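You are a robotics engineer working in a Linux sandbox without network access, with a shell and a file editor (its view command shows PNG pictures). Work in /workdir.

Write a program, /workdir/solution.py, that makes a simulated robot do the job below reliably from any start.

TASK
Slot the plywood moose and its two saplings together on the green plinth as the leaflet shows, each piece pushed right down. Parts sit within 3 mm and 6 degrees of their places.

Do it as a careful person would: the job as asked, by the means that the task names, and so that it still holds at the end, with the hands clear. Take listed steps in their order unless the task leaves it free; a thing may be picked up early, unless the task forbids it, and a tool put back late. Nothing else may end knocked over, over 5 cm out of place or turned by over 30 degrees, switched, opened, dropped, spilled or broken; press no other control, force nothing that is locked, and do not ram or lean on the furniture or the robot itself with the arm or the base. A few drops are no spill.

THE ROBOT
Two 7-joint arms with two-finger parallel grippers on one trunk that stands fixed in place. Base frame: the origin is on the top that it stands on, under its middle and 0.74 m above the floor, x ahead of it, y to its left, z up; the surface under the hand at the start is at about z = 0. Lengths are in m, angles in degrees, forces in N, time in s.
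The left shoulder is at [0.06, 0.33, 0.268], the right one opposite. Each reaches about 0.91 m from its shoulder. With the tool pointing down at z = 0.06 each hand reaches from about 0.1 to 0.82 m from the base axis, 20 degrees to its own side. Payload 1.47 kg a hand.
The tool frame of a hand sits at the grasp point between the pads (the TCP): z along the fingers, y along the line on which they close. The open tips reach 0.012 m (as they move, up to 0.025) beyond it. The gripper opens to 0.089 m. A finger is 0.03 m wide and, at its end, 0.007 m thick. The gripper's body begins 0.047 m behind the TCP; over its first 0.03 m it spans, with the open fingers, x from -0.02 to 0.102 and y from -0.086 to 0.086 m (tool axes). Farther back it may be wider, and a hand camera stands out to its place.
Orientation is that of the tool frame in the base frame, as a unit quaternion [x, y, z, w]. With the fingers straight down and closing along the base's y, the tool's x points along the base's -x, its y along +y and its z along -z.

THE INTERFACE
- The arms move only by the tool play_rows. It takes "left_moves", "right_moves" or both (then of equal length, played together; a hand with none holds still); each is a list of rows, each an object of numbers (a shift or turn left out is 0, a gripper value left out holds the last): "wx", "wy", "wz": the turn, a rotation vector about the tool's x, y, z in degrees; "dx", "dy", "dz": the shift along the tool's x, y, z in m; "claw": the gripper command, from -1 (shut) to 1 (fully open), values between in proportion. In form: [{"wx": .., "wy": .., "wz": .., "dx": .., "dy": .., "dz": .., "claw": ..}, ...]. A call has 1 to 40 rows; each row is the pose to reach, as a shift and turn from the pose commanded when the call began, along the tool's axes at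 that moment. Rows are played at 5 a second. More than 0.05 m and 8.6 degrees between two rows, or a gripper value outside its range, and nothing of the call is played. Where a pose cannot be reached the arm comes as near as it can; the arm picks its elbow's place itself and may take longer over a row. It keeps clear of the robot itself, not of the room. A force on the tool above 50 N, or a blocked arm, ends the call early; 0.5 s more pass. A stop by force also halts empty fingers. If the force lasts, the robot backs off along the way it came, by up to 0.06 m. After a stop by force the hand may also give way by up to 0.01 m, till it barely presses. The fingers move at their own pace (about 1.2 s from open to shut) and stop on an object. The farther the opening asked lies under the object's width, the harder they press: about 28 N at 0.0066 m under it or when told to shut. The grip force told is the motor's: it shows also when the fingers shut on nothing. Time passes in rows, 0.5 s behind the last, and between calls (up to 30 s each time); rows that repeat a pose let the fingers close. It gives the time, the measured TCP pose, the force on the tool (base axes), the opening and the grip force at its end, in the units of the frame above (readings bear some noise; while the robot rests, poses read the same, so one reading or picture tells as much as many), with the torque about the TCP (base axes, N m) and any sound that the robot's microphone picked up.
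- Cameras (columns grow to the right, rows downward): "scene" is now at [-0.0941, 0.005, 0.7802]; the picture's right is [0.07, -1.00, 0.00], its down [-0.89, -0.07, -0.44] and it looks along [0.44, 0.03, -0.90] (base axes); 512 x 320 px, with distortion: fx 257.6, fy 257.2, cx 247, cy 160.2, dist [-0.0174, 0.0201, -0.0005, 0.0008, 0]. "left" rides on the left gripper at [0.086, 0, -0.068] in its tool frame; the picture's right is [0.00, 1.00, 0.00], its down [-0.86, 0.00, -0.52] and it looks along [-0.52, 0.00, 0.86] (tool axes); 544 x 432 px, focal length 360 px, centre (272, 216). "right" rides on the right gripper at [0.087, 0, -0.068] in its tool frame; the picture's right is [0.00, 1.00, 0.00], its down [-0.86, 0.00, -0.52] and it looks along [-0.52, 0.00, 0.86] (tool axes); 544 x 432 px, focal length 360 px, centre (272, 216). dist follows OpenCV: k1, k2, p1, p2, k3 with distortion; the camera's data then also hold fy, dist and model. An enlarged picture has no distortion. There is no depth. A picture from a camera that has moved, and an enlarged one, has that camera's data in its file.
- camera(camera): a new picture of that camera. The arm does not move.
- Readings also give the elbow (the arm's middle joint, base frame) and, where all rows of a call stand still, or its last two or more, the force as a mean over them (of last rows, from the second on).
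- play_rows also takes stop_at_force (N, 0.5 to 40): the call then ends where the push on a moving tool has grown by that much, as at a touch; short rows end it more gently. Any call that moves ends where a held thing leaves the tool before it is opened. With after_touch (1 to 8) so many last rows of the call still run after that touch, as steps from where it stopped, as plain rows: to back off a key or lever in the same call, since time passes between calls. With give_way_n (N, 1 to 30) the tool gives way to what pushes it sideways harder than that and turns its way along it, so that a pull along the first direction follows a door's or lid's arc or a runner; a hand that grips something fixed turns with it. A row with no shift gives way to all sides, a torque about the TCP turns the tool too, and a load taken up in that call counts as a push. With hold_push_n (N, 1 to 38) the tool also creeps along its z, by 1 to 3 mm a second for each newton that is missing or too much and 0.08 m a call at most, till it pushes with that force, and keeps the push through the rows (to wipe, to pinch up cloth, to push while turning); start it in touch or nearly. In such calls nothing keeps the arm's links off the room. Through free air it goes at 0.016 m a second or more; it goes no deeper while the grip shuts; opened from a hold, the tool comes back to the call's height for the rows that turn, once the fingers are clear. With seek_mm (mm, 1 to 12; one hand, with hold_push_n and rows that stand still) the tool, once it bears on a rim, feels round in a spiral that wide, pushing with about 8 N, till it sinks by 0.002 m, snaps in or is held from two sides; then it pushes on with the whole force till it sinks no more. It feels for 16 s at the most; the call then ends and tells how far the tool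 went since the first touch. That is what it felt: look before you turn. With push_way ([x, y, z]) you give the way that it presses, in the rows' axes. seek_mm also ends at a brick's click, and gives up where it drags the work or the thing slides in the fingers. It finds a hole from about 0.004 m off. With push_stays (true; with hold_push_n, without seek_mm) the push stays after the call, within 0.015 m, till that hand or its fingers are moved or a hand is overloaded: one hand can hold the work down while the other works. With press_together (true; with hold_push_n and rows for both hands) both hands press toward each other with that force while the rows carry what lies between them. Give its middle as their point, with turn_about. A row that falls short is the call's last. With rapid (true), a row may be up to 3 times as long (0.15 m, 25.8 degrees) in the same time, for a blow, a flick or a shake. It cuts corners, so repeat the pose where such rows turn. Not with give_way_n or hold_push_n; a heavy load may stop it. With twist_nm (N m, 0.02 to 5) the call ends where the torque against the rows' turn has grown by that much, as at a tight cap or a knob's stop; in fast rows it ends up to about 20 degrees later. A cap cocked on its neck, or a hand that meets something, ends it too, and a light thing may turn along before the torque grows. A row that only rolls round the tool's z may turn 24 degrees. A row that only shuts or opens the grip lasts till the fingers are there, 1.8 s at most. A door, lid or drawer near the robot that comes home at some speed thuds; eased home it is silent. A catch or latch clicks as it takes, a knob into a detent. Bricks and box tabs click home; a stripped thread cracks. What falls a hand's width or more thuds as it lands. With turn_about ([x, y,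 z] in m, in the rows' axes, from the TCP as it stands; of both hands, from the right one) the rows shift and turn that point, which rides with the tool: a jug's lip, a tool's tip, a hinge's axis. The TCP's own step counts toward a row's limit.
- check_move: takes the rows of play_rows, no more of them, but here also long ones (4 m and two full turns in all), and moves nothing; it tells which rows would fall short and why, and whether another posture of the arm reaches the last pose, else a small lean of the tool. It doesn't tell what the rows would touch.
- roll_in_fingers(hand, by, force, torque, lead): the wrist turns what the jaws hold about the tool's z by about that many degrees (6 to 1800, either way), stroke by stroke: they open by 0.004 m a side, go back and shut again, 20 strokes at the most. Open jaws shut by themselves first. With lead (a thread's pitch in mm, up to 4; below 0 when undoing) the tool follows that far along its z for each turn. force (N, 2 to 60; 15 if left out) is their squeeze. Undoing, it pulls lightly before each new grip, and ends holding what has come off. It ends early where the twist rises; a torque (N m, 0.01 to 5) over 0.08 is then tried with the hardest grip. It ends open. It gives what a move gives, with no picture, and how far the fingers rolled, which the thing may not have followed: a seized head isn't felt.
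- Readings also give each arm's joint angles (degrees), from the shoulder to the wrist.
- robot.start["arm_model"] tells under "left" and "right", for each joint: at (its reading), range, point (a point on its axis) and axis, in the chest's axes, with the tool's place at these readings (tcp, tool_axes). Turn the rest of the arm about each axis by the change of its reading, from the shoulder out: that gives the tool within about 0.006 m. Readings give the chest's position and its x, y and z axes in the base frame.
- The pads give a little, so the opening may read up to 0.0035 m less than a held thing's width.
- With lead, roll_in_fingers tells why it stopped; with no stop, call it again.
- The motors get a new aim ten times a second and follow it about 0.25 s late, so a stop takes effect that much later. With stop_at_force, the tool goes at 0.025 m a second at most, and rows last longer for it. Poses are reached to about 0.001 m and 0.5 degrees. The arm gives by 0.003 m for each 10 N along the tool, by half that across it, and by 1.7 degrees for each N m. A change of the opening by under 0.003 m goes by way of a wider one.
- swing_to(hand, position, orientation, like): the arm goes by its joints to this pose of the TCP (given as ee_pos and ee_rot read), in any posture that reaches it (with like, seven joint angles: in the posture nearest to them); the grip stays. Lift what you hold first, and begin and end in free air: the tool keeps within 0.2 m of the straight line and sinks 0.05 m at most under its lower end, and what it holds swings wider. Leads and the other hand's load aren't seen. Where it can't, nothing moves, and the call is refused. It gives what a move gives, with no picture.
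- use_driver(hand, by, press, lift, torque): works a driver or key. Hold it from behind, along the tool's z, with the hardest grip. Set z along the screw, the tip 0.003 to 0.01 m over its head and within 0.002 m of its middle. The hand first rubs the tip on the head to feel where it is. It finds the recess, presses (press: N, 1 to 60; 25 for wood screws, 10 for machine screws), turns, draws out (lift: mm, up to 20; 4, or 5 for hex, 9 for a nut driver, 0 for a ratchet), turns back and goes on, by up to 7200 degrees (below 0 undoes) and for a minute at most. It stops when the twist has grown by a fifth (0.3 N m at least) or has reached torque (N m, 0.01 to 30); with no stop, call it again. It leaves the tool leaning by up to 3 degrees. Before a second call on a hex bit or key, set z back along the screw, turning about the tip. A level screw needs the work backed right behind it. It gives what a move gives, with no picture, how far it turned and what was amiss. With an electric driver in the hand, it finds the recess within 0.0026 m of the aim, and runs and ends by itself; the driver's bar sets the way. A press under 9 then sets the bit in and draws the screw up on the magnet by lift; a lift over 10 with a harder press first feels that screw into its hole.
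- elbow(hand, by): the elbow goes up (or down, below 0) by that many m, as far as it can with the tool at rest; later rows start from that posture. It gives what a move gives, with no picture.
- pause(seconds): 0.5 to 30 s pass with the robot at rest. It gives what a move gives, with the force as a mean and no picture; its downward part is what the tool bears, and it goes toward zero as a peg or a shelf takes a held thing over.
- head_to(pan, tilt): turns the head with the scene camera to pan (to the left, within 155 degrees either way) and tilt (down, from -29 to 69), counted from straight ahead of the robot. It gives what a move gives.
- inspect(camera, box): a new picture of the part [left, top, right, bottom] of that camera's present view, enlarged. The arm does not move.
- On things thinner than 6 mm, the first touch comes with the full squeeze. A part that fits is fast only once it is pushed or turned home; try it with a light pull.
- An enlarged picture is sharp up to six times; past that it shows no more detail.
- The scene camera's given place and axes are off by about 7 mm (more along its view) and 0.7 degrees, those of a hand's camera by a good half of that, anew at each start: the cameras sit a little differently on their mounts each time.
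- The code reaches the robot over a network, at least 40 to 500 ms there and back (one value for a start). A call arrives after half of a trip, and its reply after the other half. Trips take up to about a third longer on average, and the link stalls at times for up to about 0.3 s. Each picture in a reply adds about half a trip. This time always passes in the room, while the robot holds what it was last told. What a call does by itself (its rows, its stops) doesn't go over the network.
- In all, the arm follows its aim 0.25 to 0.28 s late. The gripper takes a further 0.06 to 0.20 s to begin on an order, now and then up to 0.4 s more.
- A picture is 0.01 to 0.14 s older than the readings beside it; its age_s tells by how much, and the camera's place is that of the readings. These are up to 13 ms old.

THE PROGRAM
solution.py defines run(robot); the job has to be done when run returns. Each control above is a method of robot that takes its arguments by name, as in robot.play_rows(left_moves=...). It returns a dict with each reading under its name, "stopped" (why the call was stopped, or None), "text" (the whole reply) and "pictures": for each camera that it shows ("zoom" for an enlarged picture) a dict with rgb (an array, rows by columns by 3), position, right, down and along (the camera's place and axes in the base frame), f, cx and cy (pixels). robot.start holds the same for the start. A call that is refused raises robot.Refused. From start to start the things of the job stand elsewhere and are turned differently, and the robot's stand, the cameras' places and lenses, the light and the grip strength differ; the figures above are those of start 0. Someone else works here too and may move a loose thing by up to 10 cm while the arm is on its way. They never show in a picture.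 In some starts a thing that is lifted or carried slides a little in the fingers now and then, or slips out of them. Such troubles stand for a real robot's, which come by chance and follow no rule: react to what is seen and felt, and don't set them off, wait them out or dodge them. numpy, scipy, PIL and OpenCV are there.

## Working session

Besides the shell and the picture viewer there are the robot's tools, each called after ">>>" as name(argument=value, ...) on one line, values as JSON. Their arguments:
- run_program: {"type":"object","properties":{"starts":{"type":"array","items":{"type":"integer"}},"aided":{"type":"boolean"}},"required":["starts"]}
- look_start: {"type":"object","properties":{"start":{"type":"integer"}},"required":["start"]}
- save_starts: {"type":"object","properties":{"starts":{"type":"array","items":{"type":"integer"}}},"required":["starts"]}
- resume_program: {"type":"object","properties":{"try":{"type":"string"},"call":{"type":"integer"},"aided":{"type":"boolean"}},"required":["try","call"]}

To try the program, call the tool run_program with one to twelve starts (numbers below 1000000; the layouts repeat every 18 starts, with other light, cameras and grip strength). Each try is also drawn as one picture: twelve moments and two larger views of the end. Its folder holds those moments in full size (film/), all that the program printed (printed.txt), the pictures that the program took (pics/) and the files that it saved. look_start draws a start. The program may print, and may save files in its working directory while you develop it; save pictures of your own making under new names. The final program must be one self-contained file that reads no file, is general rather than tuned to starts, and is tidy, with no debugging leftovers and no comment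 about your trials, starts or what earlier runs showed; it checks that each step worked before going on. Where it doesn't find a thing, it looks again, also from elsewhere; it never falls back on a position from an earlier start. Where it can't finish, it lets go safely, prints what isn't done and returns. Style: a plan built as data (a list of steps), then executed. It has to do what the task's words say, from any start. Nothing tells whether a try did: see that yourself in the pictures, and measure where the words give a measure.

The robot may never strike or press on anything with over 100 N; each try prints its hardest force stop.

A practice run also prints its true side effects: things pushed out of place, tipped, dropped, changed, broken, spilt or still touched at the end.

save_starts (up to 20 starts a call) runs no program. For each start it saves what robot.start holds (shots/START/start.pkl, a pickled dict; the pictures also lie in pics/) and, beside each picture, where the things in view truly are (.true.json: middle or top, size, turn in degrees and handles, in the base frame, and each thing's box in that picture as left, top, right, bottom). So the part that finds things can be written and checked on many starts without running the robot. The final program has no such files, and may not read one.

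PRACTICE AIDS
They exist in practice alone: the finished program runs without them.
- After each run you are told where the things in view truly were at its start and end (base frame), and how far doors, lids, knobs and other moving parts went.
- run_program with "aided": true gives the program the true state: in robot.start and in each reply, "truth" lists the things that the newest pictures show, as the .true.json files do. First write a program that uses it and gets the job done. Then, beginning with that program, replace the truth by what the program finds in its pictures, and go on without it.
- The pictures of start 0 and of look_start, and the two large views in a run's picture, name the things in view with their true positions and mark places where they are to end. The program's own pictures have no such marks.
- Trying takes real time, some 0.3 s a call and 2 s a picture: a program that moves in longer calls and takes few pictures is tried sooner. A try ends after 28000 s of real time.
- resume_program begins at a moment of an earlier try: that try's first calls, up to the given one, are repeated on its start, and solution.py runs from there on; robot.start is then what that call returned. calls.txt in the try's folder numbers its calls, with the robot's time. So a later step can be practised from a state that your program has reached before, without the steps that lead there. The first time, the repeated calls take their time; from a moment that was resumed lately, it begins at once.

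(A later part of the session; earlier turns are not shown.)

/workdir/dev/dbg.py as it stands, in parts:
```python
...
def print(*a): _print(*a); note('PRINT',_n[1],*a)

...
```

>>> run_program(starts=[31043,42015,53008,64013,75015,86016])

```text
start 31043: the program ran to its end; ended at 721 s after 435 calls; force stops 0; side effects: none; picture: runs/025_start31043/film.png
truly, at the start (base frame, m): oval plinth middle [0.253, 0.181, 0.011], turned -92.0 degrees; leg piece middle [0.247, 0.554, 0.064], turned -76.0 degrees; leg piece middle [0.274, 0.443, 0.064], turned -76.0 degrees; belly rib middle [0.255, 0.521, 0.046], turned -76.0 degrees; belly rib middle [0.282, 0.41, 0.046], turned -76.0 degrees; shoulder rib middle [0.264, 0.484, 0.055], turned -76.0 degrees; moose scarf middle [0.179, -0.044, 0.043], turned -87.0 degrees; antler piece middle [0.186, -0.157, 0.056], turned -87.0 degrees; moose muzzle middle [0.184, -0.119, 0.038], turned -87.0 degrees; fir sapling middle [0.177, -0.006, 0.044], turned -87.0 degrees; fir sapling middle [0.182, -0.082, 0.044], turned -87.0 degrees; moose body middle [0.395, 0.103, 0.055], turned -100.0 degrees; slotted holder middle [0.264, 0.484, 0.013], turned -76.0 degrees; narrow slotted holder middle [0.4, 0.129, 0.013], turned -100.0 degrees; leaflet middle [0.589, 0.304, 0.133], turned -84.0 degrees; slotted holder middle [0.182, -0.082, 0.013], turned -87.0 degrees
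truly, at the end (base frame, m): oval plinth middle [0.252, 0.182, 0.011], turned -93.0 degrees; leg piece middle [0.255, 0.246, 0.062], turned -93.0 degrees; leg piece middle [0.25, 0.118, 0.062], turned -93.0 degrees; belly rib middle [0.252, 0.182, 0.118], turned -93.0 degrees; belly rib middle [0.254, 0.214, 0.118], turned -93.0 degrees; shoulder rib middle [0.251, 0.15, 0.121], turned -93.0 degrees; moose scarf middle [0.248, 0.09, 0.141], turned -92.0 degrees; antler piece middle [0.247, 0.058, 0.176], turned -92.0 degrees; moose muzzle middle [0.246, 0.024, 0.144], turned -95.0 degrees; fir sapling middle [0.21, 0.2, 0.042], turned 177.0 degrees; fir sapling middle [0.294, 0.164, 0.042], turned -3.0 degrees; moose body middle [0.25, 0.135, 0.123], turned -92.0 degrees; bridge pier middle [0.375, -0.4, 0.023], turned -98.0 degrees; road deck middle [0.34, -0.315, 0.007], turned 2.0 degrees; bridge pier middle [0.265, -0.4, 0.023], turned -84.0 degrees; slotted holder middle [0.264, 0.482, 0.013], turned -77.0 degrees
leg: the leg slipped out of the fingers
All pieces are in place.

start 42015: the program ran to its end; ended at 832 s after 428 calls; force stops 0; side effects: none; picture: runs/025_start42015/film.png
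truly, at the start (base frame, m): oval plinth middle [0.227, -0.009, 0.011], turned 49.0 degrees; leg piece middle [0.199, 0.222, 0.064], turned -100.0 degrees; belly rib middle [0.212, 0.301, 0.046], turned -100.0 degrees; belly rib middle [0.193, 0.188, 0.046], turned -100.0 degrees; shoulder rib middle [0.206, 0.263, 0.055], turned -100.0 degrees; moose scarf middle [0.311, -0.248, 0.043], turned -99.0 degrees; antler piece middle [0.293, -0.361, 0.056], turned -99.0 degrees; moose muzzle middle [0.299, -0.323, 0.038], turned -99.0 degrees; fir sapling middle [0.317, -0.211, 0.044], turned -99.0 degrees; fir sapling middle [0.305, -0.286, 0.044], turned -99.0 degrees; moose body middle [0.427, -0.102, 0.055], turned -78.0 degrees; leaflet middle [0.575, -0.063, 0.133], turned -90.0 degrees; slotted holder middle [0.305, -0.286, 0.013], turned -99.0 degrees; narrow slotted holder middle [0.421, -0.076, 0.013], turned -78.0 degrees; slotted holder middle [0.206, 0.263, 0.013], turned -100.0 degrees
truly, at the end (base frame, m): oval plinth middle [0.227, -0.009, 0.011], turned 49.0 degrees; leg piece middle [0.269, 0.039, 0.062], turned -131.0 degrees; leg piece middle [0.184, -0.057, 0.062], turned -131.0 degrees; belly rib middle [0.227, -0.009, 0.118], turned -131.0 degrees; belly rib middle [0.248, 0.015, 0.118], turned -131.0 degrees; shoulder rib middle [0.206, -0.033, 0.121], turned -131.0 degrees; moose scarf middle [0.166, -0.078, 0.141], turned -131.0 degrees; antler piece middle [0.145, -0.102, 0.176], turned -131.0 degrees; moose muzzle middle [0.122, -0.128, 0.144], turned -131.0 degrees; fir sapling middle [0.205, 0.032, 0.042], turned 139.0 degrees; fir sapling middle [0.248, -0.049, 0.042], turned -42.0 degrees; moose body middle [0.196, -0.044,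 0.123], turned -131.0 degrees; slotted holder middle [0.305, -0.285, 0.013], turned -99.0 degrees; road deck middle [0.34, -0.515, 0.007], turned 2.0 degrees; bridge pier middle [0.265, -0.6, 0.023], turned -84.0 degrees
sapling: the sapling slipped out of the fingers
All pieces are in place.

start 53008: the program ran to its end; ended at 660 s after 385 calls; force stops 0; side effects: none; picture: runs/025_start53008/film.png
truly, at the start (base frame, m): oval plinth middle [0.231, -0.025, 0.011], turned -29.0 degrees; leg piece middle [0.349, 0.268, 0.064], turned -115.0 degrees; leg piece middle [0.3, 0.165, 0.064], turned -115.0 degrees; belly rib middle [0.334, 0.237, 0.046], turned -115.0 degrees; belly rib middle [0.286, 0.134, 0.046], turned -115.0 degrees; shoulder rib middle [0.318, 0.203, 0.055], turned -115.0 degrees; moose scarf middle [0.375, -0.3, 0.043], turned -121.0 degrees; antler piece middle [0.316, -0.398, 0.056], turned -121.0 degrees; moose muzzle middle [0.336, -0.366, 0.038], turned -121.0 degrees; fir sapling middle [0.394, -0.268, 0.044], turned -121.0 degrees; fir sapling middle [0.355, -0.333, 0.044], turned -121.0 degrees; moose body middle [0.421, -0.061, 0.055], turned -92.0 degrees; slotted holder middle [0.355, -0.333, 0.013], turned -121.0 degrees; leaflet middle [0.572, -0.021, 0.133], turned -91.0 degrees; narrow slotted holder middle [0.421, -0.035, 0.013], turned -92.0 degrees; slotted holder middle [0.318, 0.203, 0.013], turned -115.0 degrees
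truly, at the end (base frame, m): oval plinth middle [0.231, -0.023, 0.011], turned -28.0 degrees; leg piece middle [0.174, 0.007, 0.062], turned 152.0 degrees; leg piece middle [0.287, -0.053, 0.062], turned 152.0 degrees; belly rib middle [0.231, -0.023, 0.118], turned 152.0 degrees; belly rib middle [0.203, -0.008, 0.118], turned 152.0 degrees; shoulder rib middle [0.26, -0.038, 0.121], turned 152.0 degrees; moose scarf middle [0.312, -0.066, 0.141], turned -28.0 degrees; antler piece middle [0.341, -0.081, 0.176], turned -29.0 degrees; moose muzzle middle [0.371, -0.097, 0.144], turned -28.0 degrees; fir sapling middle [0.197, -0.054, 0.042], turned -118.0 degrees; fir sapling middle [0.265, 0.007, 0.042], turned -118.0 degrees; moose body middle [0.272, -0.045, 0.123], turned -28.0 degrees; slotted holder middle [0.355, -0.333, 0.013], turned -121.0 degrees; road deck middle [0.34, -0.565, 0.007], turned 2.0 degrees; slotted holder middle [0.318, 0.204, 0.013], turned -115.0 degrees
All pieces are in place.

start 64013: the program ran to its end; ended at 639 s after 381 calls; force stops 0; side effects: none; picture: runs/025_start64013/film.png
truly, at the start (base frame, m): oval plinth middle [0.27, -0.008, 0.011], turned -68.0 degrees; leg piece middle [0.26, 0.349, 0.064], turned -120.0 degrees; leg piece middle [0.203, 0.25, 0.064], turned -120.0 degrees; belly rib middle [0.243, 0.319, 0.046], turned -120.0 degrees; belly rib middle [0.186, 0.22, 0.046], turned -120.0 degrees; shoulder rib middle [0.224, 0.286, 0.055], turned -120.0 degrees; moose scarf middle [0.254, -0.287, 0.043], turned -65.0 degrees; antler piece middle [0.302, -0.39, 0.056], turned -65.0 degrees; moose muzzle middle [0.286, -0.356, 0.038], turned -65.0 degrees; fir sapling middle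 [0.238, -0.252, 0.044], turned -65.0 degrees; fir sapling middle [0.27, -0.321, 0.044], turned -65.0 degrees; moose body middle [0.418, -0.024, 0.055], turned -92.0 degrees; leaflet middle [0.585, -0.04, 0.133], turned -90.0 degrees; narrow slotted holder middle [0.419, 0.003, 0.013], turned -92.0 degrees; slotted holder middle [0.27, -0.321, 0.013], turned -65.0 degrees; road deck middle [0.34, -0.515, 0.007], turned 2.0 degrees
truly, at the end (base frame, m): oval plinth middle [0.268, -0.009, 0.011], turned -68.0 degrees; leg piece middle [0.244, 0.051, 0.062], turned 112.0 degrees; leg piece middle [0.292, -0.068, 0.062], turned -68.0 degrees; belly rib middle [0.268, -0.009, 0.118], turned 112.0 degrees; belly rib middle [0.256, 0.021, 0.118], turned -68.0 degrees; shoulder rib middle [0.28, -0.038, 0.121], turned -68.0 degrees; moose scarf middle [0.303, -0.094, 0.141], turned -70.0 degrees; antler piece middle [0.315, -0.124, 0.176], turned -68.0 degrees; moose muzzle middle [0.327, -0.155, 0.144], turned -68.0 degrees; fir sapling middle [0.222, -0.009, 0.042], turned 21.0 degrees; fir sapling middle [0.314, -0.007, 0.042], turned 22.0 degrees; moose body middle [0.286, -0.052, 0.123], turned -68.0 degrees; slotted holder middle [0.225, 0.287, 0.013], turned -120.0 degrees
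All pieces are in place.

start 75015: the program ran to its end; ended at 706 s after 380 calls; force stops 0; side effects: none; picture: runs/025_start75015/film.png
truly, at the start (base frame, m): oval plinth middle [0.266, -0.129, 0.011], turned -91.0 degrees; leg piece middle [0.289, 0.176, 0.064], turned -69.0 degrees; leg piece middle [0.33, 0.07, 0.064], turned -69.0 degrees; belly rib middle [0.301, 0.145, 0.046], turned -69.0 degrees; belly rib middle [0.342, 0.038, 0.046], turned -69.0 degrees; shoulder rib middle [0.315, 0.109, 0.055], turned -69.0 degrees; moose scarf middle [0.373, -0.331, 0.043], turned -103.0 degrees; antler piece middle [0.347, -0.442, 0.056], turned -103.0 degrees; moose muzzle middle [0.355, -0.405, 0.038], turned -103.0 degrees; fir sapling middle [0.382, -0.294, 0.044], turned -103.0 degrees; fir sapling middle [0.364, -0.368, 0.044], turned -103.0 degrees; moose body middle [0.446, -0.036, 0.055], turned -97.0 degrees; narrow slotted holder middle [0.449, -0.009, 0.013], turned -97.0 degrees; leaflet middle [0.607, -0.18, 0.133], turned -91.0 degrees; slotted holder middle [0.364, -0.368, 0.013], turned -103.0 degrees; slotted holder middle [0.315, 0.109, 0.013], turned -69.0 degrees
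truly, at the end (base frame, m): oval plinth middle [0.265, -0.129, 0.011], turned -91.0 degrees; leg piece middle [0.266, -0.065, 0.062], turned -90.0 degrees; leg piece middle [0.265, -0.193, 0.062], turned -90.0 degrees; belly rib middle [0.265, -0.129, 0.118], turned -90.0 degrees; belly rib middle [0.265, -0.097, 0.118], turned -90.0 degrees; shoulder rib middle [0.265, -0.161, 0.121], turned -90.0 degrees; moose scarf middle [0.265, -0.221, 0.141], turned -90.0 degrees; antler piece middle [0.265, -0.253, 0.176], turned -90.0 degrees; moose muzzle middle [0.265, -0.287, 0.144], turned -90.0 degrees; fir sapling middle [0.223, -0.112, 0.042], turned 0.0 degrees; fir sapling middle [0.308, -0.145, 0.042], turned 0.0 degrees; moose body middle [0.265, -0.175, 0.123], turned -90.0 degrees
All pieces are in place.

start 86016: the program ran to its end; ended at 771 s after 414 calls; force stops 0; side effects: none; picture: runs/025_start86016/film.png
truly, at the start (base frame, m): oval plinth middle [0.254, 0.077, 0.011], turned -54.0 degrees; leg piece middle [0.275, 0.405, 0.064], turned -70.0 degrees; leg piece middle [0.315, 0.298, 0.064], turned -70.0 degrees; belly rib middle [0.287, 0.373, 0.046], turned -70.0 degrees; belly rib middle [0.327, 0.266, 0.046], turned -70.0 degrees; shoulder rib middle [0.3, 0.338, 0.055], turned -70.0 degrees; moose scarf middle [0.292, -0.177, 0.043], turned -129.0 degrees; antler piece middle [0.22, -0.266, 0.056], turned -129.0 degrees; moose muzzle middle [0.244, -0.236, 0.038], turned -129.0 degrees; fir sapling middle [0.315, -0.148, 0.044], turned -129.0 degrees; fir sapling middle [0.268, -0.207, 0.044], turned -129.0 degrees; moose body middle [0.424, 0.088, 0.055], turned -89.0 degrees; leaflet middle [0.59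, 0.007, 0.133], turned -94.0 degrees; slotted holder middle [0.3, 0.338, 0.013], turned -70.0 degrees; narrow slotted holder middle [0.424, 0.114, 0.013], turned -89.0 degrees; slotted holder middle [0.268, -0.207, 0.013], turned -129.0 degrees
truly, at the end (base frame, m): oval plinth middle [0.253, 0.075, 0.011], turned -54.0 degrees; leg piece middle [0.216, 0.127, 0.062], turned -54.0 degrees; leg piece middle [0.291, 0.024, 0.062], turned -54.0 degrees; belly rib middle [0.253, 0.075, 0.118], turned -53.0 degrees; belly rib middle [0.235, 0.101, 0.118], turned -53.0 degrees; shoulder rib middle [0.272, 0.049, 0.121], turned -53.0 degrees; moose scarf middle [0.307, 0.001, 0.141], turned -53.0 degrees; antler piece middle [0.326, -0.025, 0.176], turned -54.0 degrees; moose muzzle middle [0.346, -0.052, 0.144], turned -54.0 degrees; fir sapling middle [0.209, 0.063, 0.042], turned -143.0 degrees; fir sapling middle [0.297, 0.088, 0.042], turned -143.0 degrees; moose body middle [0.281, 0.037, 0.123], turned -54.0 degrees; road deck middle [0.34, -0.415, 0.007], turned 2.0 degrees; slotted holder middle [0.3, 0.339, 0.013], turned -69.0 degrees; bridge pier middle [0.375, -0.5, 0.023], turned -98.0 degrees; slotted holder middle [0.268, -0.206, 0.013], turned -129.0 degrees
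shoulder rib: the shoulder rib slipped out of the fingers
All pieces are in place.
```

```bash
cd /workdir; cat > dev/verify.py <<'P'
import sys,re,numpy as np
# each line: start, then x y z yaw (mm, deg) for plinth, 2 legs, 2 belly, shoulder, scarf, antlers, muzzle, 2 saplings, body
NOM=[[(64,0,62,0),(-64,0,62,0)]]*2+[[(0,0,118,0),(-32,0,118,0)]]*2+[[(32,0,121,0)],[(92,0,141,0)],[(124,0,176,0)],[(158,0,144,0)]]+[[(16,43,42,90),(-16,-43,42,90)]]*2+[[(46.5,0,123,0)]]
for line in sys.stdin:
    if not line.strip(): continue
    v=line.split(); a=np.array(v[1:],float).reshape(-1,4); p=a[0]; best=None
    for yaw0 in (p[3],p[3]+180):
        c,s=np.cos(np.radians(yaw0)),np.sin(np.radians(yaw0)); out=[]
        for q,ns in zip(a[1:],NOM):
            d=q[:2]-p[:2]; l=np.array([c*d[0]+s*d[1],-s*d[0]+c*d[1],q[2]])
            out.append(min((np.linalg.norm(l-n[:3]),abs((q[3]-yaw0-n[3]+90)%180-90)) for n in ns))
        out=np.array(out)
        if best is None or out[:,0].max()<best[:,0].max(): best=out
    print(v[0],'worst %.1f mm, %.0f deg'%tuple(best.max(0)),'OK' if (best.max(0)<(3,6)).all() else 'OUT')
P
python3 dev/verify.py <<'E'
31043 252 182 11 -93 255 246 62 -93 250 118 62 -93 252 182 118 -93 254 214 118 -93 251 150 121 -93 248 90 141 -92 247 58 176 -92 246 24 144 -95 210 200 42 177 294 164 42 -3 250 135 123 -92
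42015 227 -9 11 49 269 39 62 -131 184 -57 62 -131 227 -9 118 -131 248 15 118 -131 206 -33 121 -131 166 -78 141 -131 145 -102 176 -131 122 -128 144 -131 205 32 42 139 248 -49 42 -42 196 -44 123 -131
53008 231 -23 11 -28 174 7 62 152 287 -53 62 152 231 -23 118 152 203 -8 118 152 260 -38 121 152 312 -66 141 -28 341 -81 176 -29 371 -97 144 -28 197 -54 42 -118 265 7 42 -118 272 -45 123 -28
64013 268 -9 11 -68 244 51 62 112 292 -68 62 -68 268 -9 118 112 256 21 118 -68 280 -38 121 -68 303 -94 141 -70 315 -124 176 -68 327 -155 144 -68 222 -9 42 21 314 -7 42 22 286 -52 123 -68
75015 265 -129 11 -91 266 -65 62 -90 265 -193 62 -90 265 -129 118 -90 265 -97 118 -90 265 -161 121 -90 265 -221 141 -90 265 -253 176 -90 265 -287 144 -90 223 -112 42 0 308 -145 42 0 265 -175 123 -90
86016 253 75 11 -54 216 127 62 -54 291 24 62 -54 253 75 118 -53 235 101 118 -53 272 49 121 -53 307 1 141 -53 326 -25 176 -54 346 -52 144 -54 209 63 42 -143 297 88 42 -143 281 37 123 -54
E
```

```text
31043 worst 2.3 mm, 2 deg OK
42015 worst 1.4 mm, 1 deg OK
53008 worst 0.7 mm, 1 deg OK
64013 worst 1.3 mm, 2 deg OK
75015 worst 2.8 mm, 1 deg OK
86016 worst 0.9 mm, 1 deg OK
```

View /workdir/runs/025_start42015/film.png

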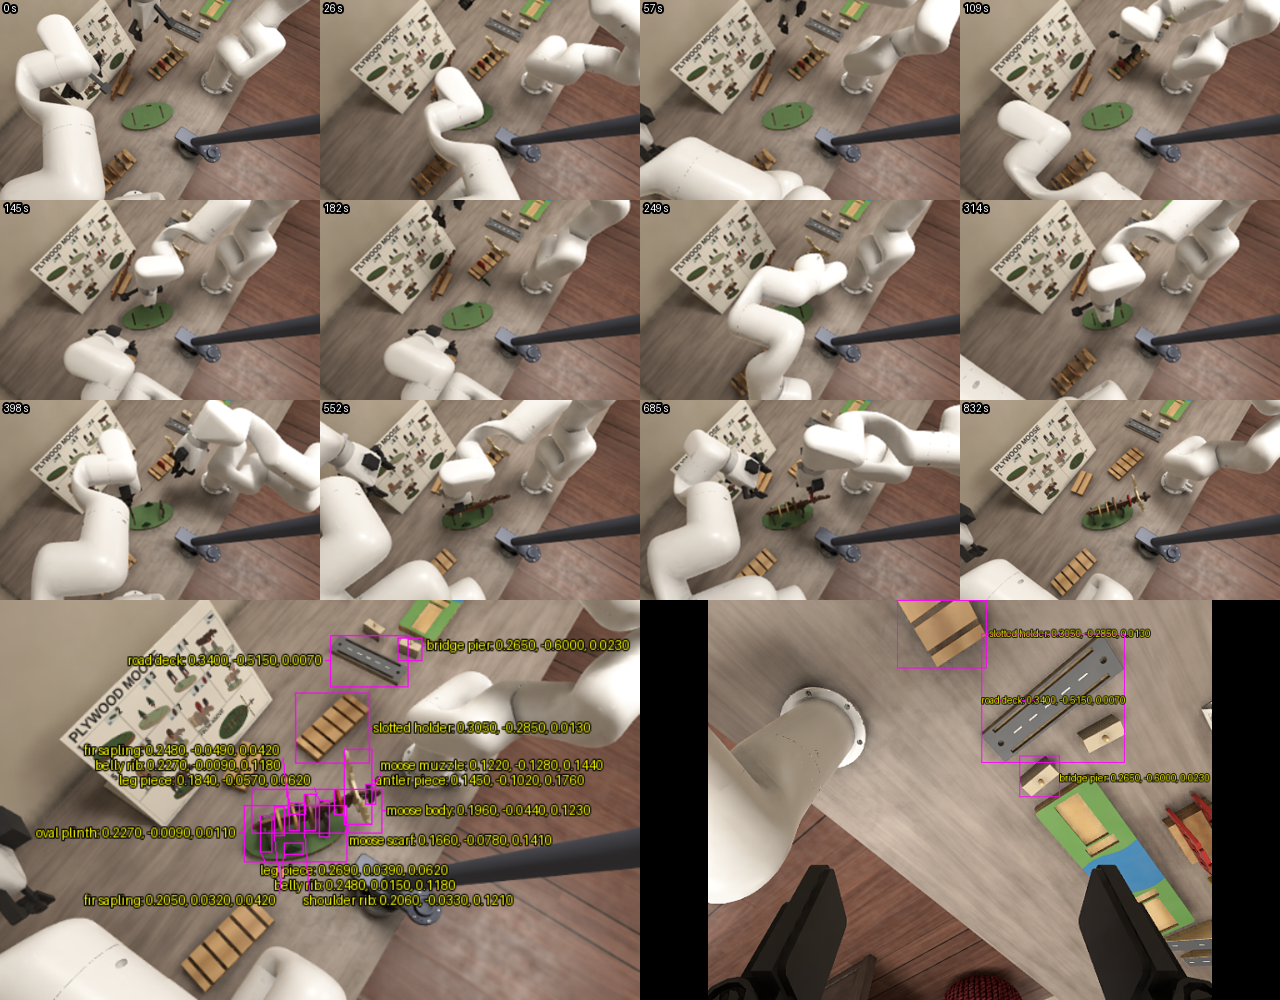

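>>> run_program(starts=[108000,126001,144004,162006,180008,198010])

```text
start 108000: the program ran to its end; ended at 662 s after 380 calls; force stops 0; side effects: none; picture: runs/026_start108000/film.png
truly, at the start (base frame, m): oval plinth middle [0.202, 0.037, 0.011], turned 75.0 degrees; leg piece middle [0.238, 0.364, 0.064], turned -75.0 degrees; leg piece middle [0.267, 0.253, 0.064], turned -75.0 degrees; belly rib middle [0.247, 0.331, 0.046], turned -75.0 degrees; belly rib middle [0.276, 0.22, 0.046], turned -75.0 degrees; shoulder rib middle [0.256, 0.294, 0.055], turned -75.0 degrees; moose scarf middle [0.323, -0.193, 0.043], turned -68.0 degrees; antler piece middle [0.367, -0.299, 0.056], turned -68.0 degrees; moose muzzle middle [0.352, -0.264, 0.038], turned -68.0 degrees; fir sapling middle [0.309, -0.158, 0.044], turned -68.0 degrees; fir sapling middle [0.338, -0.228, 0.044], turned -68.0 degrees; moose body middle [0.396, 0.039, 0.055], turned -70.0 degrees; leaflet middle [0.584, 0.017, 0.133], turned -92.0 degrees; slotted holder middle [0.338, -0.228, 0.013], turned -68.0 degrees; narrow slotted holder middle [0.387, 0.063, 0.013], turned -70.0 degrees; slotted holder middle [0.256, 0.294, 0.013], turned -75.0 degrees
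truly, at the end (base frame, m): oval plinth middle [0.201, 0.036, 0.011], turned 75.0 degrees; leg piece middle [0.218, 0.098, 0.062], turned -105.0 degrees; leg piece middle [0.184, -0.026, 0.062], turned -105.0 degrees; belly rib middle [0.201, 0.036, 0.118], turned -105.0 degrees; belly rib middle [0.209, 0.067, 0.118], turned 75.0 degrees; shoulder rib middle [0.193, 0.005, 0.121], turned -105.0 degrees; moose scarf middle [0.177, -0.053, 0.141], turned 75.0 degrees; antler piece middle [0.169, -0.084, 0.176], turned -105.0 degrees; moose muzzle middle [0.16, -0.117, 0.144], turned -105.0 degrees; fir sapling middle [0.164, 0.063, 0.042], turned -15.0 degrees; fir sapling middle [0.238, 0.009, 0.042], turned -15.0 degrees; moose body middle [0.189, -0.009, 0.123], turned -105.0 degrees; slotted holder middle [0.256, 0.295, 0.013], turned -75.0 degrees; slotted holder middle [0.338, -0.228, 0.013], turned -68.0 degrees; road deck middle [0.34, -0.465, 0.007], turned 2.0 degrees
All pieces are in place.

start 126001: the program ran to its end; ended at 816 s after 470 calls; force stops 0; side effects: none; picture: runs/026_start126001/film.png
truly, at the start (base frame, m): oval plinth middle [0.267, 0.065, 0.011], turned 88.0 degrees; leg piece middle [0.197, 0.415, 0.064], turned -71.0 degrees; leg piece middle [0.234, 0.307, 0.064], turned -71.0 degrees; belly rib middle [0.208, 0.383, 0.046], turned -71.0 degrees; belly rib middle [0.244, 0.275, 0.046], turned -71.0 degrees; shoulder rib middle [0.22, 0.347, 0.055], turned -71.0 degrees; moose scarf middle [0.381, -0.147, 0.043], turned -83.0 degrees; antler piece middle [0.394, -0.26, 0.056], turned -83.0 degrees; moose muzzle middle [0.39, -0.222, 0.038], turned -83.0 degrees; fir sapling middle [0.377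, -0.109, 0.044], turned -83.0 degrees; fir sapling middle [0.386, -0.185, 0.044], turned -83.0 degrees; moose body middle [0.402, 0.169, 0.055], turned -108.0 degrees; slotted holder middle [0.386, -0.185, 0.013], turned -83.0 degrees; narrow slotted holder middle [0.41, 0.194, 0.013], turned -108.0 degrees; slotted holder middle [0.22, 0.347, 0.013], turned -71.0 degrees; leaflet middle [0.61, 0.031, 0.133], turned -88.0 degrees
truly, at the end (base frame, m): oval plinth middle [0.267, 0.065, 0.011], turned 88.0 degrees; leg piece middle [0.27, 0.128, 0.062], turned -92.0 degrees; leg piece middle [0.264, 0.001, 0.062], turned -92.0 degrees; belly rib middle [0.267, 0.065, 0.118], turned -92.0 degrees; belly rib middle [0.268, 0.096, 0.118], turned -91.0 degrees; shoulder rib middle [0.266, 0.032, 0.121], turned 87.0 degrees; moose scarf middle [0.264, -0.027, 0.141], turned -93.0 degrees; antler piece middle [0.262, -0.059, 0.176], turned -92.0 degrees; moose muzzle middle [0.261, -0.094, 0.144], turned -93.0 degrees; fir sapling middle [0.224, 0.082, 0.042], turned -2.0 degrees; fir sapling middle [0.309, 0.047, 0.042], turned -2.0 degrees; moose body middle [0.265, 0.018, 0.123], turned -92.0 degrees; road deck middle [0.34, -0.415, 0.007], turned 2.0 degrees; slotted holder middle [0.386, -0.185, 0.013], turned -83.0 degrees; bridge pier middle [0.375, -0.5, 0.023], turned -98.0 degrees; slotted holder middle [0.22, 0.347, 0.013], turned -71.0 degrees
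shoulder rib: the shoulder rib slipped out of the fingers
antlers: the antlers slipped out of the fingers
All pieces are in place.

start 144004: the program ran to its end; ended at 705 s after 385 calls; force stops 0; side effects: none; picture: runs/026_start144004/film.png
truly, at the start (base frame, m): oval plinth middle [0.147, -0.115, 0.011], turned 85.0 degrees; leg piece middle [0.289, 0.189, 0.064], turned -79.0 degrees; leg piece middle [0.31, 0.077, 0.064], turned -79.0 degrees; belly rib middle [0.295, 0.156, 0.046], turned -79.0 degrees; belly rib middle [0.317, 0.044, 0.046], turned -79.0 degrees; shoulder rib middle [0.302, 0.119, 0.055], turned -79.0 degrees; moose scarf middle [0.336, -0.352, 0.043], turned -102.0 degrees; antler piece middle [0.313, -0.464, 0.056], turned -102.0 degrees; moose muzzle middle [0.321, -0.427, 0.038], turned -102.0 degrees; fir sapling middle [0.344, -0.315, 0.044], turned -102.0 degrees; fir sapling middle [0.329, -0.39, 0.044], turned -102.0 degrees; moose body middle [0.342, -0.134, 0.055], turned -106.0 degrees; leaflet middle [0.541, -0.193, 0.133], turned -85.0 degrees; narrow slotted holder middle [0.349, -0.109, 0.013], turned -106.0 degrees; slotted holder middle [0.329, -0.39, 0.013], turned -102.0 degrees; road deck middle [0.29, -0.615, 0.007], turned 2.0 degrees
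truly, at the end (base frame, m): oval plinth middle [0.149, -0.115, 0.011], turned 85.0 degrees; leg piece middle [0.144, -0.179, 0.062], turned -95.0 degrees; leg piece middle [0.155, -0.052, 0.062], turned -95.0 degrees; belly rib middle [0.15, -0.116, 0.118], turned -95.0 degrees; belly rib middle [0.147, -0.147, 0.118], turned -96.0 degrees; shoulder rib middle [0.153, -0.084, 0.121], turned -96.0 degrees; moose scarf middle [0.158, -0.024, 0.141], turned -95.0 degrees; antler piece middle [0.161, 0.008, 0.176], turned -95.0 degrees; moose muzzle middle [0.165, 0.042, 0.144], turned -95.0 degrees; fir sapling middle [0.108, -0.095, 0.042], turned -5.0 degrees; moose body middle [0.154, -0.069, 0.123], turned 85.0 degrees; road deck middle [0.29, -0.615, 0.007], turned 2.0 degrees; bridge pier middle [0.215, -0.7, 0.023], turned -84.0 degrees
All pieces are in place.

start 162006: the program ran to its end; ended at 713 s after 379 calls; force stops 0; side effects: none; picture: runs/026_start162006/film.png
truly, at the start (base frame, m): oval plinth middle [0.204, 0.091, 0.011], turned -167.0 degrees; leg piece middle [0.276, 0.387, 0.064], turned -127.0 degrees; leg piece middle [0.208, 0.296, 0.064], turned -127.0 degrees; belly rib middle [0.256, 0.36, 0.046], turned -127.0 degrees; belly rib middle [0.187, 0.269, 0.046], turned -127.0 degrees; shoulder rib middle [0.233, 0.33, 0.055], turned -127.0 degrees; moose scarf middle [0.27, -0.142, 0.043], turned -129.0 degrees; antler piece middle [0.199, -0.231, 0.056], turned -129.0 degrees; moose muzzle middle [0.223, -0.201, 0.038], turned -129.0 degrees; fir sapling middle [0.294, -0.112, 0.044], turned -129.0 degrees; fir sapling middle [0.246, -0.172, 0.044], turned -129.0 degrees; moose body middle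 [0.422, 0.066, 0.055], turned -105.0 degrees; leaflet middle [0.589, 0.148, 0.133], turned -91.0 degrees; narrow slotted holder middle [0.429, 0.091, 0.013], turned -105.0 degrees; slotted holder middle [0.233, 0.33, 0.013], turned -127.0 degrees; slotted holder middle [0.246, -0.172, 0.013], turned -129.0 degrees
truly, at the end (base frame, m): oval plinth middle [0.205, 0.091, 0.011], turned -167.0 degrees; leg piece middle [0.143, 0.076, 0.062], turned -167.0 degrees; leg piece middle [0.267, 0.105, 0.062], turned -167.0 degrees; belly rib middle [0.205, 0.091, 0.118], turned -167.0 degrees; belly rib middle [0.174, 0.083, 0.118], turned -167.0 degrees; shoulder rib middle [0.236, 0.098, 0.121], turned -167.0 degrees; moose scarf middle [0.295, 0.112, 0.141], turned -167.0 degrees; antler piece middle [0.326, 0.119, 0.176], turned -167.0 degrees; moose muzzle middle [0.359, 0.127, 0.144], turned -167.0 degrees; fir sapling middle [0.199, 0.046, 0.042], turned -77.0 degrees; fir sapling middle [0.211, 0.137, 0.042], turned -77.0 degrees; moose body middle [0.25, 0.101, 0.123], turned 13.0 degrees; slotted holder middle [0.234, 0.33, 0.013], turned -127.0 degrees
All pieces are in place.

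start 180008: the program ran to its end; ended at 674 s after 377 calls; force stops 0; side effects: none; picture: runs/026_start180008/film.png
truly, at the start (base frame, m): oval plinth middle [0.29, 0.011, 0.011], turned -94.0 degrees; leg piece middle [0.317, 0.329, 0.064], turned -82.0 degrees; leg piece middle [0.333, 0.216, 0.064], turned -82.0 degrees; belly rib middle [0.322, 0.295, 0.046], turned -82.0 degrees; belly rib middle [0.338, 0.182, 0.046], turned -82.0 degrees; shoulder rib middle [0.327, 0.257, 0.055], turned -82.0 degrees; moose scarf middle [0.277, -0.249, 0.043], turned -94.0 degrees; antler piece middle [0.27, -0.363, 0.056], turned -94.0 degrees; moose muzzle middle [0.272, -0.325, 0.038], turned -94.0 degrees; fir sapling middle [0.279, -0.211, 0.044], turned -94.0 degrees; fir sapling middle [0.275, -0.287, 0.044], turned -94.0 degrees; moose body middle [0.421, 0.059, 0.055], turned -90.0 degrees; narrow slotted holder middle [0.421, 0.085, 0.013], turned -90.0 degrees; leaflet middle [0.581, 0.029, 0.133], turned -94.0 degrees; slotted holder middle [0.275, -0.287, 0.013], turned -94.0 degrees; slotted holder middle [0.327, 0.257, 0.013], turned -82.0 degrees
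truly, at the end (base frame, m): oval plinth middle [0.287, 0.011, 0.011], turned -94.0 degrees; leg piece middle [0.292, 0.075, 0.062], turned -94.0 degrees; leg piece middle [0.283, -0.053, 0.062], turned -94.0 degrees; belly rib middle [0.288, 0.01, 0.118], turned -94.0 degrees; belly rib middle [0.29, 0.042, 0.118], turned -94.0 degrees; shoulder rib middle [0.285, -0.022, 0.121], turned -94.0 degrees; moose scarf middle [0.281, -0.081, 0.141], turned -94.0 degrees; antler piece middle [0.279, -0.113, 0.176], turned -94.0 degrees; moose muzzle middle [0.276, -0.147, 0.144], turned -94.0 degrees; fir sapling middle [0.245, 0.03, 0.042], turned -5.0 degrees; fir sapling middle [0.329, -0.008, 0.042], turned -4.0 degrees; moose body middle [0.284, -0.036, 0.123], turned -94.0 degrees; slotted holder middle [0.327, 0.257, 0.013], turned -82.0 degrees
All pieces are in place.

start 198010: the program ran to its end; ended at 629 s after 379 calls; force stops 0; side effects: none; picture: runs/026_start198010/film.png
truly, at the start (base frame, m): oval plinth middle [0.219, 0.015, 0.011], turned 128.0 degrees; leg piece middle [0.43, 0.329, 0.064], turned -112.0 degrees; leg piece middle [0.387, 0.223, 0.064], turned -112.0 degrees; belly rib middle [0.417, 0.297, 0.046], turned -112.0 degrees; belly rib middle [0.374, 0.192, 0.046], turned -112.0 degrees; shoulder rib middle [0.403, 0.262, 0.055], turned -112.0 degrees; moose scarf middle [0.282, -0.273, 0.043], turned -79.0 degrees; antler piece middle [0.304, -0.385, 0.056], turned -79.0 degrees; moose muzzle middle [0.297, -0.347, 0.038], turned -79.0 degrees; fir sapling middle [0.274, -0.236, 0.044], turned -79.0 degrees; fir sapling middle [0.289, -0.31, 0.044], turned -79.0 degrees; moose body middle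 [0.438, -0.013, 0.055], turned -75.0 degrees; slotted holder middle [0.289, -0.31, 0.013], turned -79.0 degrees; narrow slotted holder middle [0.431, 0.013, 0.013], turned -75.0 degrees; leaflet middle [0.604, 0.05, 0.133], turned -89.0 degrees; slotted holder middle [0.403, 0.262, 0.013], turned -112.0 degrees
truly, at the end (base frame, m): oval plinth middle [0.219, 0.014, 0.011], turned 128.0 degrees; leg piece middle [0.179, 0.064, 0.062], turned 128.0 degrees; leg piece middle [0.259, -0.037, 0.062], turned 128.0 degrees; belly rib middle [0.219, 0.013, 0.118], turned 128.0 degrees; belly rib middle [0.2, 0.039, 0.118], turned -52.0 degrees; shoulder rib middle [0.239, -0.012, 0.121], turned 128.0 degrees; moose scarf middle [0.276, -0.059, 0.141], turned -52.0 degrees; antler piece middle [0.296, -0.084, 0.176], turned -53.0 degrees; moose muzzle middle [0.317, -0.11, 0.144], turned -52.0 degrees; fir sapling middle [0.175, 0.0, 0.042], turned 38.0 degrees; fir sapling middle [0.263, 0.027, 0.042], turned 38.0 degrees; moose body middle [0.248, -0.023, 0.123], turned -52.0 degrees; road deck middle [0.34, -0.515, 0.007], turned 2.0 degrees; bridge pier middle [0.375, -0.6, 0.023], turned -98.0 degrees; slotted holder middle [0.29, -0.31, 0.013], turned -79.0 degrees; bridge pier middle [0.265, -0.6, 0.023], turned -84.0 degrees
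All pieces are in place.
```

```bash
cd /workdir; python3 dev/verify.py <<'E'
108000 201 36 11 75 218 98 62 -105 184 -26 62 -105 201 36 118 -105 209 67 118 75 193 5 121 -105 177 -53 141 75 169 -84 176 -105 160 -117 144 -105 164 63 42 -15 238 9 42 -15 189 -9 123 -105
126001 267 65 11 88 270 128 62 -92 264 1 62 -92 267 65 118 -92 268 96 118 -91 266 32 121 87 264 -27 141 -93 262 -59 176 -92 261 -94 144 -93 224 82 42 -2 309 47 42 -2 265 18 123 -92
144004 149 -115 11 85 144 -179 62 -95 155 -52 62 -95 150 -116 118 -95 147 -147 118 -96 153 -84 121 -96 158 -24 141 -95 161 8 176 -95 165 42 144 -95 108 -95 42 -5 108 -95 42 -5 154 -69 123 85
162006 205 91 11 -167 143 76 62 -167 267 105 62 -167 205 91 118 -167 174 83 118 -167 236 98 121 -167 295 112 141 -167 326 119 176 -167 359 127 144 -167 199 46 42 -77 211 137 42 -77 250 101 123 13
180008 287 11 11 -94 292 75 62 -94 283 -53 62 -94 288 10 118 -94 290 42 118 -94 285 -22 121 -94 281 -81 141 -94 279 -113 176 -94 276 -147 144 -94 245 30 42 -5 329 -8 42 -4 284 -36 123 -94
198010 219 14 11 128 179 64 62 128 259 -37 62 128 219 13 118 128 200 39 118 -52 239 -12 121 128 276 -59 141 -52 296 -84 176 -53 317 -110 144 -52 175 0 42 38 263 27 42 38 248 -23 123 -52
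E
ls runs/026_start144004/pics/*.png | tail -4; python3 - <<'P'
import glob; from PIL import Image
fs=sorted(glob.glob('/workdir/runs/026_start144004/pics/*.png'))[-4:]
W=Image.new('RGB',(1088,864))
for k,f in enumerate(fs): W.paste(Image.open(f).resize((544,432)),(k%2*544,k//2*432))
W.save('/workdir/tmp/a.png')
P
```

```text
108000 worst 0.6 mm, 0 deg OK
126001 worst 1.2 mm, 1 deg OK
144004 worst 2.3 mm, 1 deg OK
162006 worst 0.8 mm, 0 deg OK
180008 worst 1.4 mm, 1 deg OK
198010 worst 1.0 mm, 1 deg OK
runs/026_start144004/pics/416_zoom.png
runs/026_start144004/pics/420_zoom.png
runs/026_start144004/pics/423_zoom.png
runs/026_start144004/pics/427_zoom.png
```

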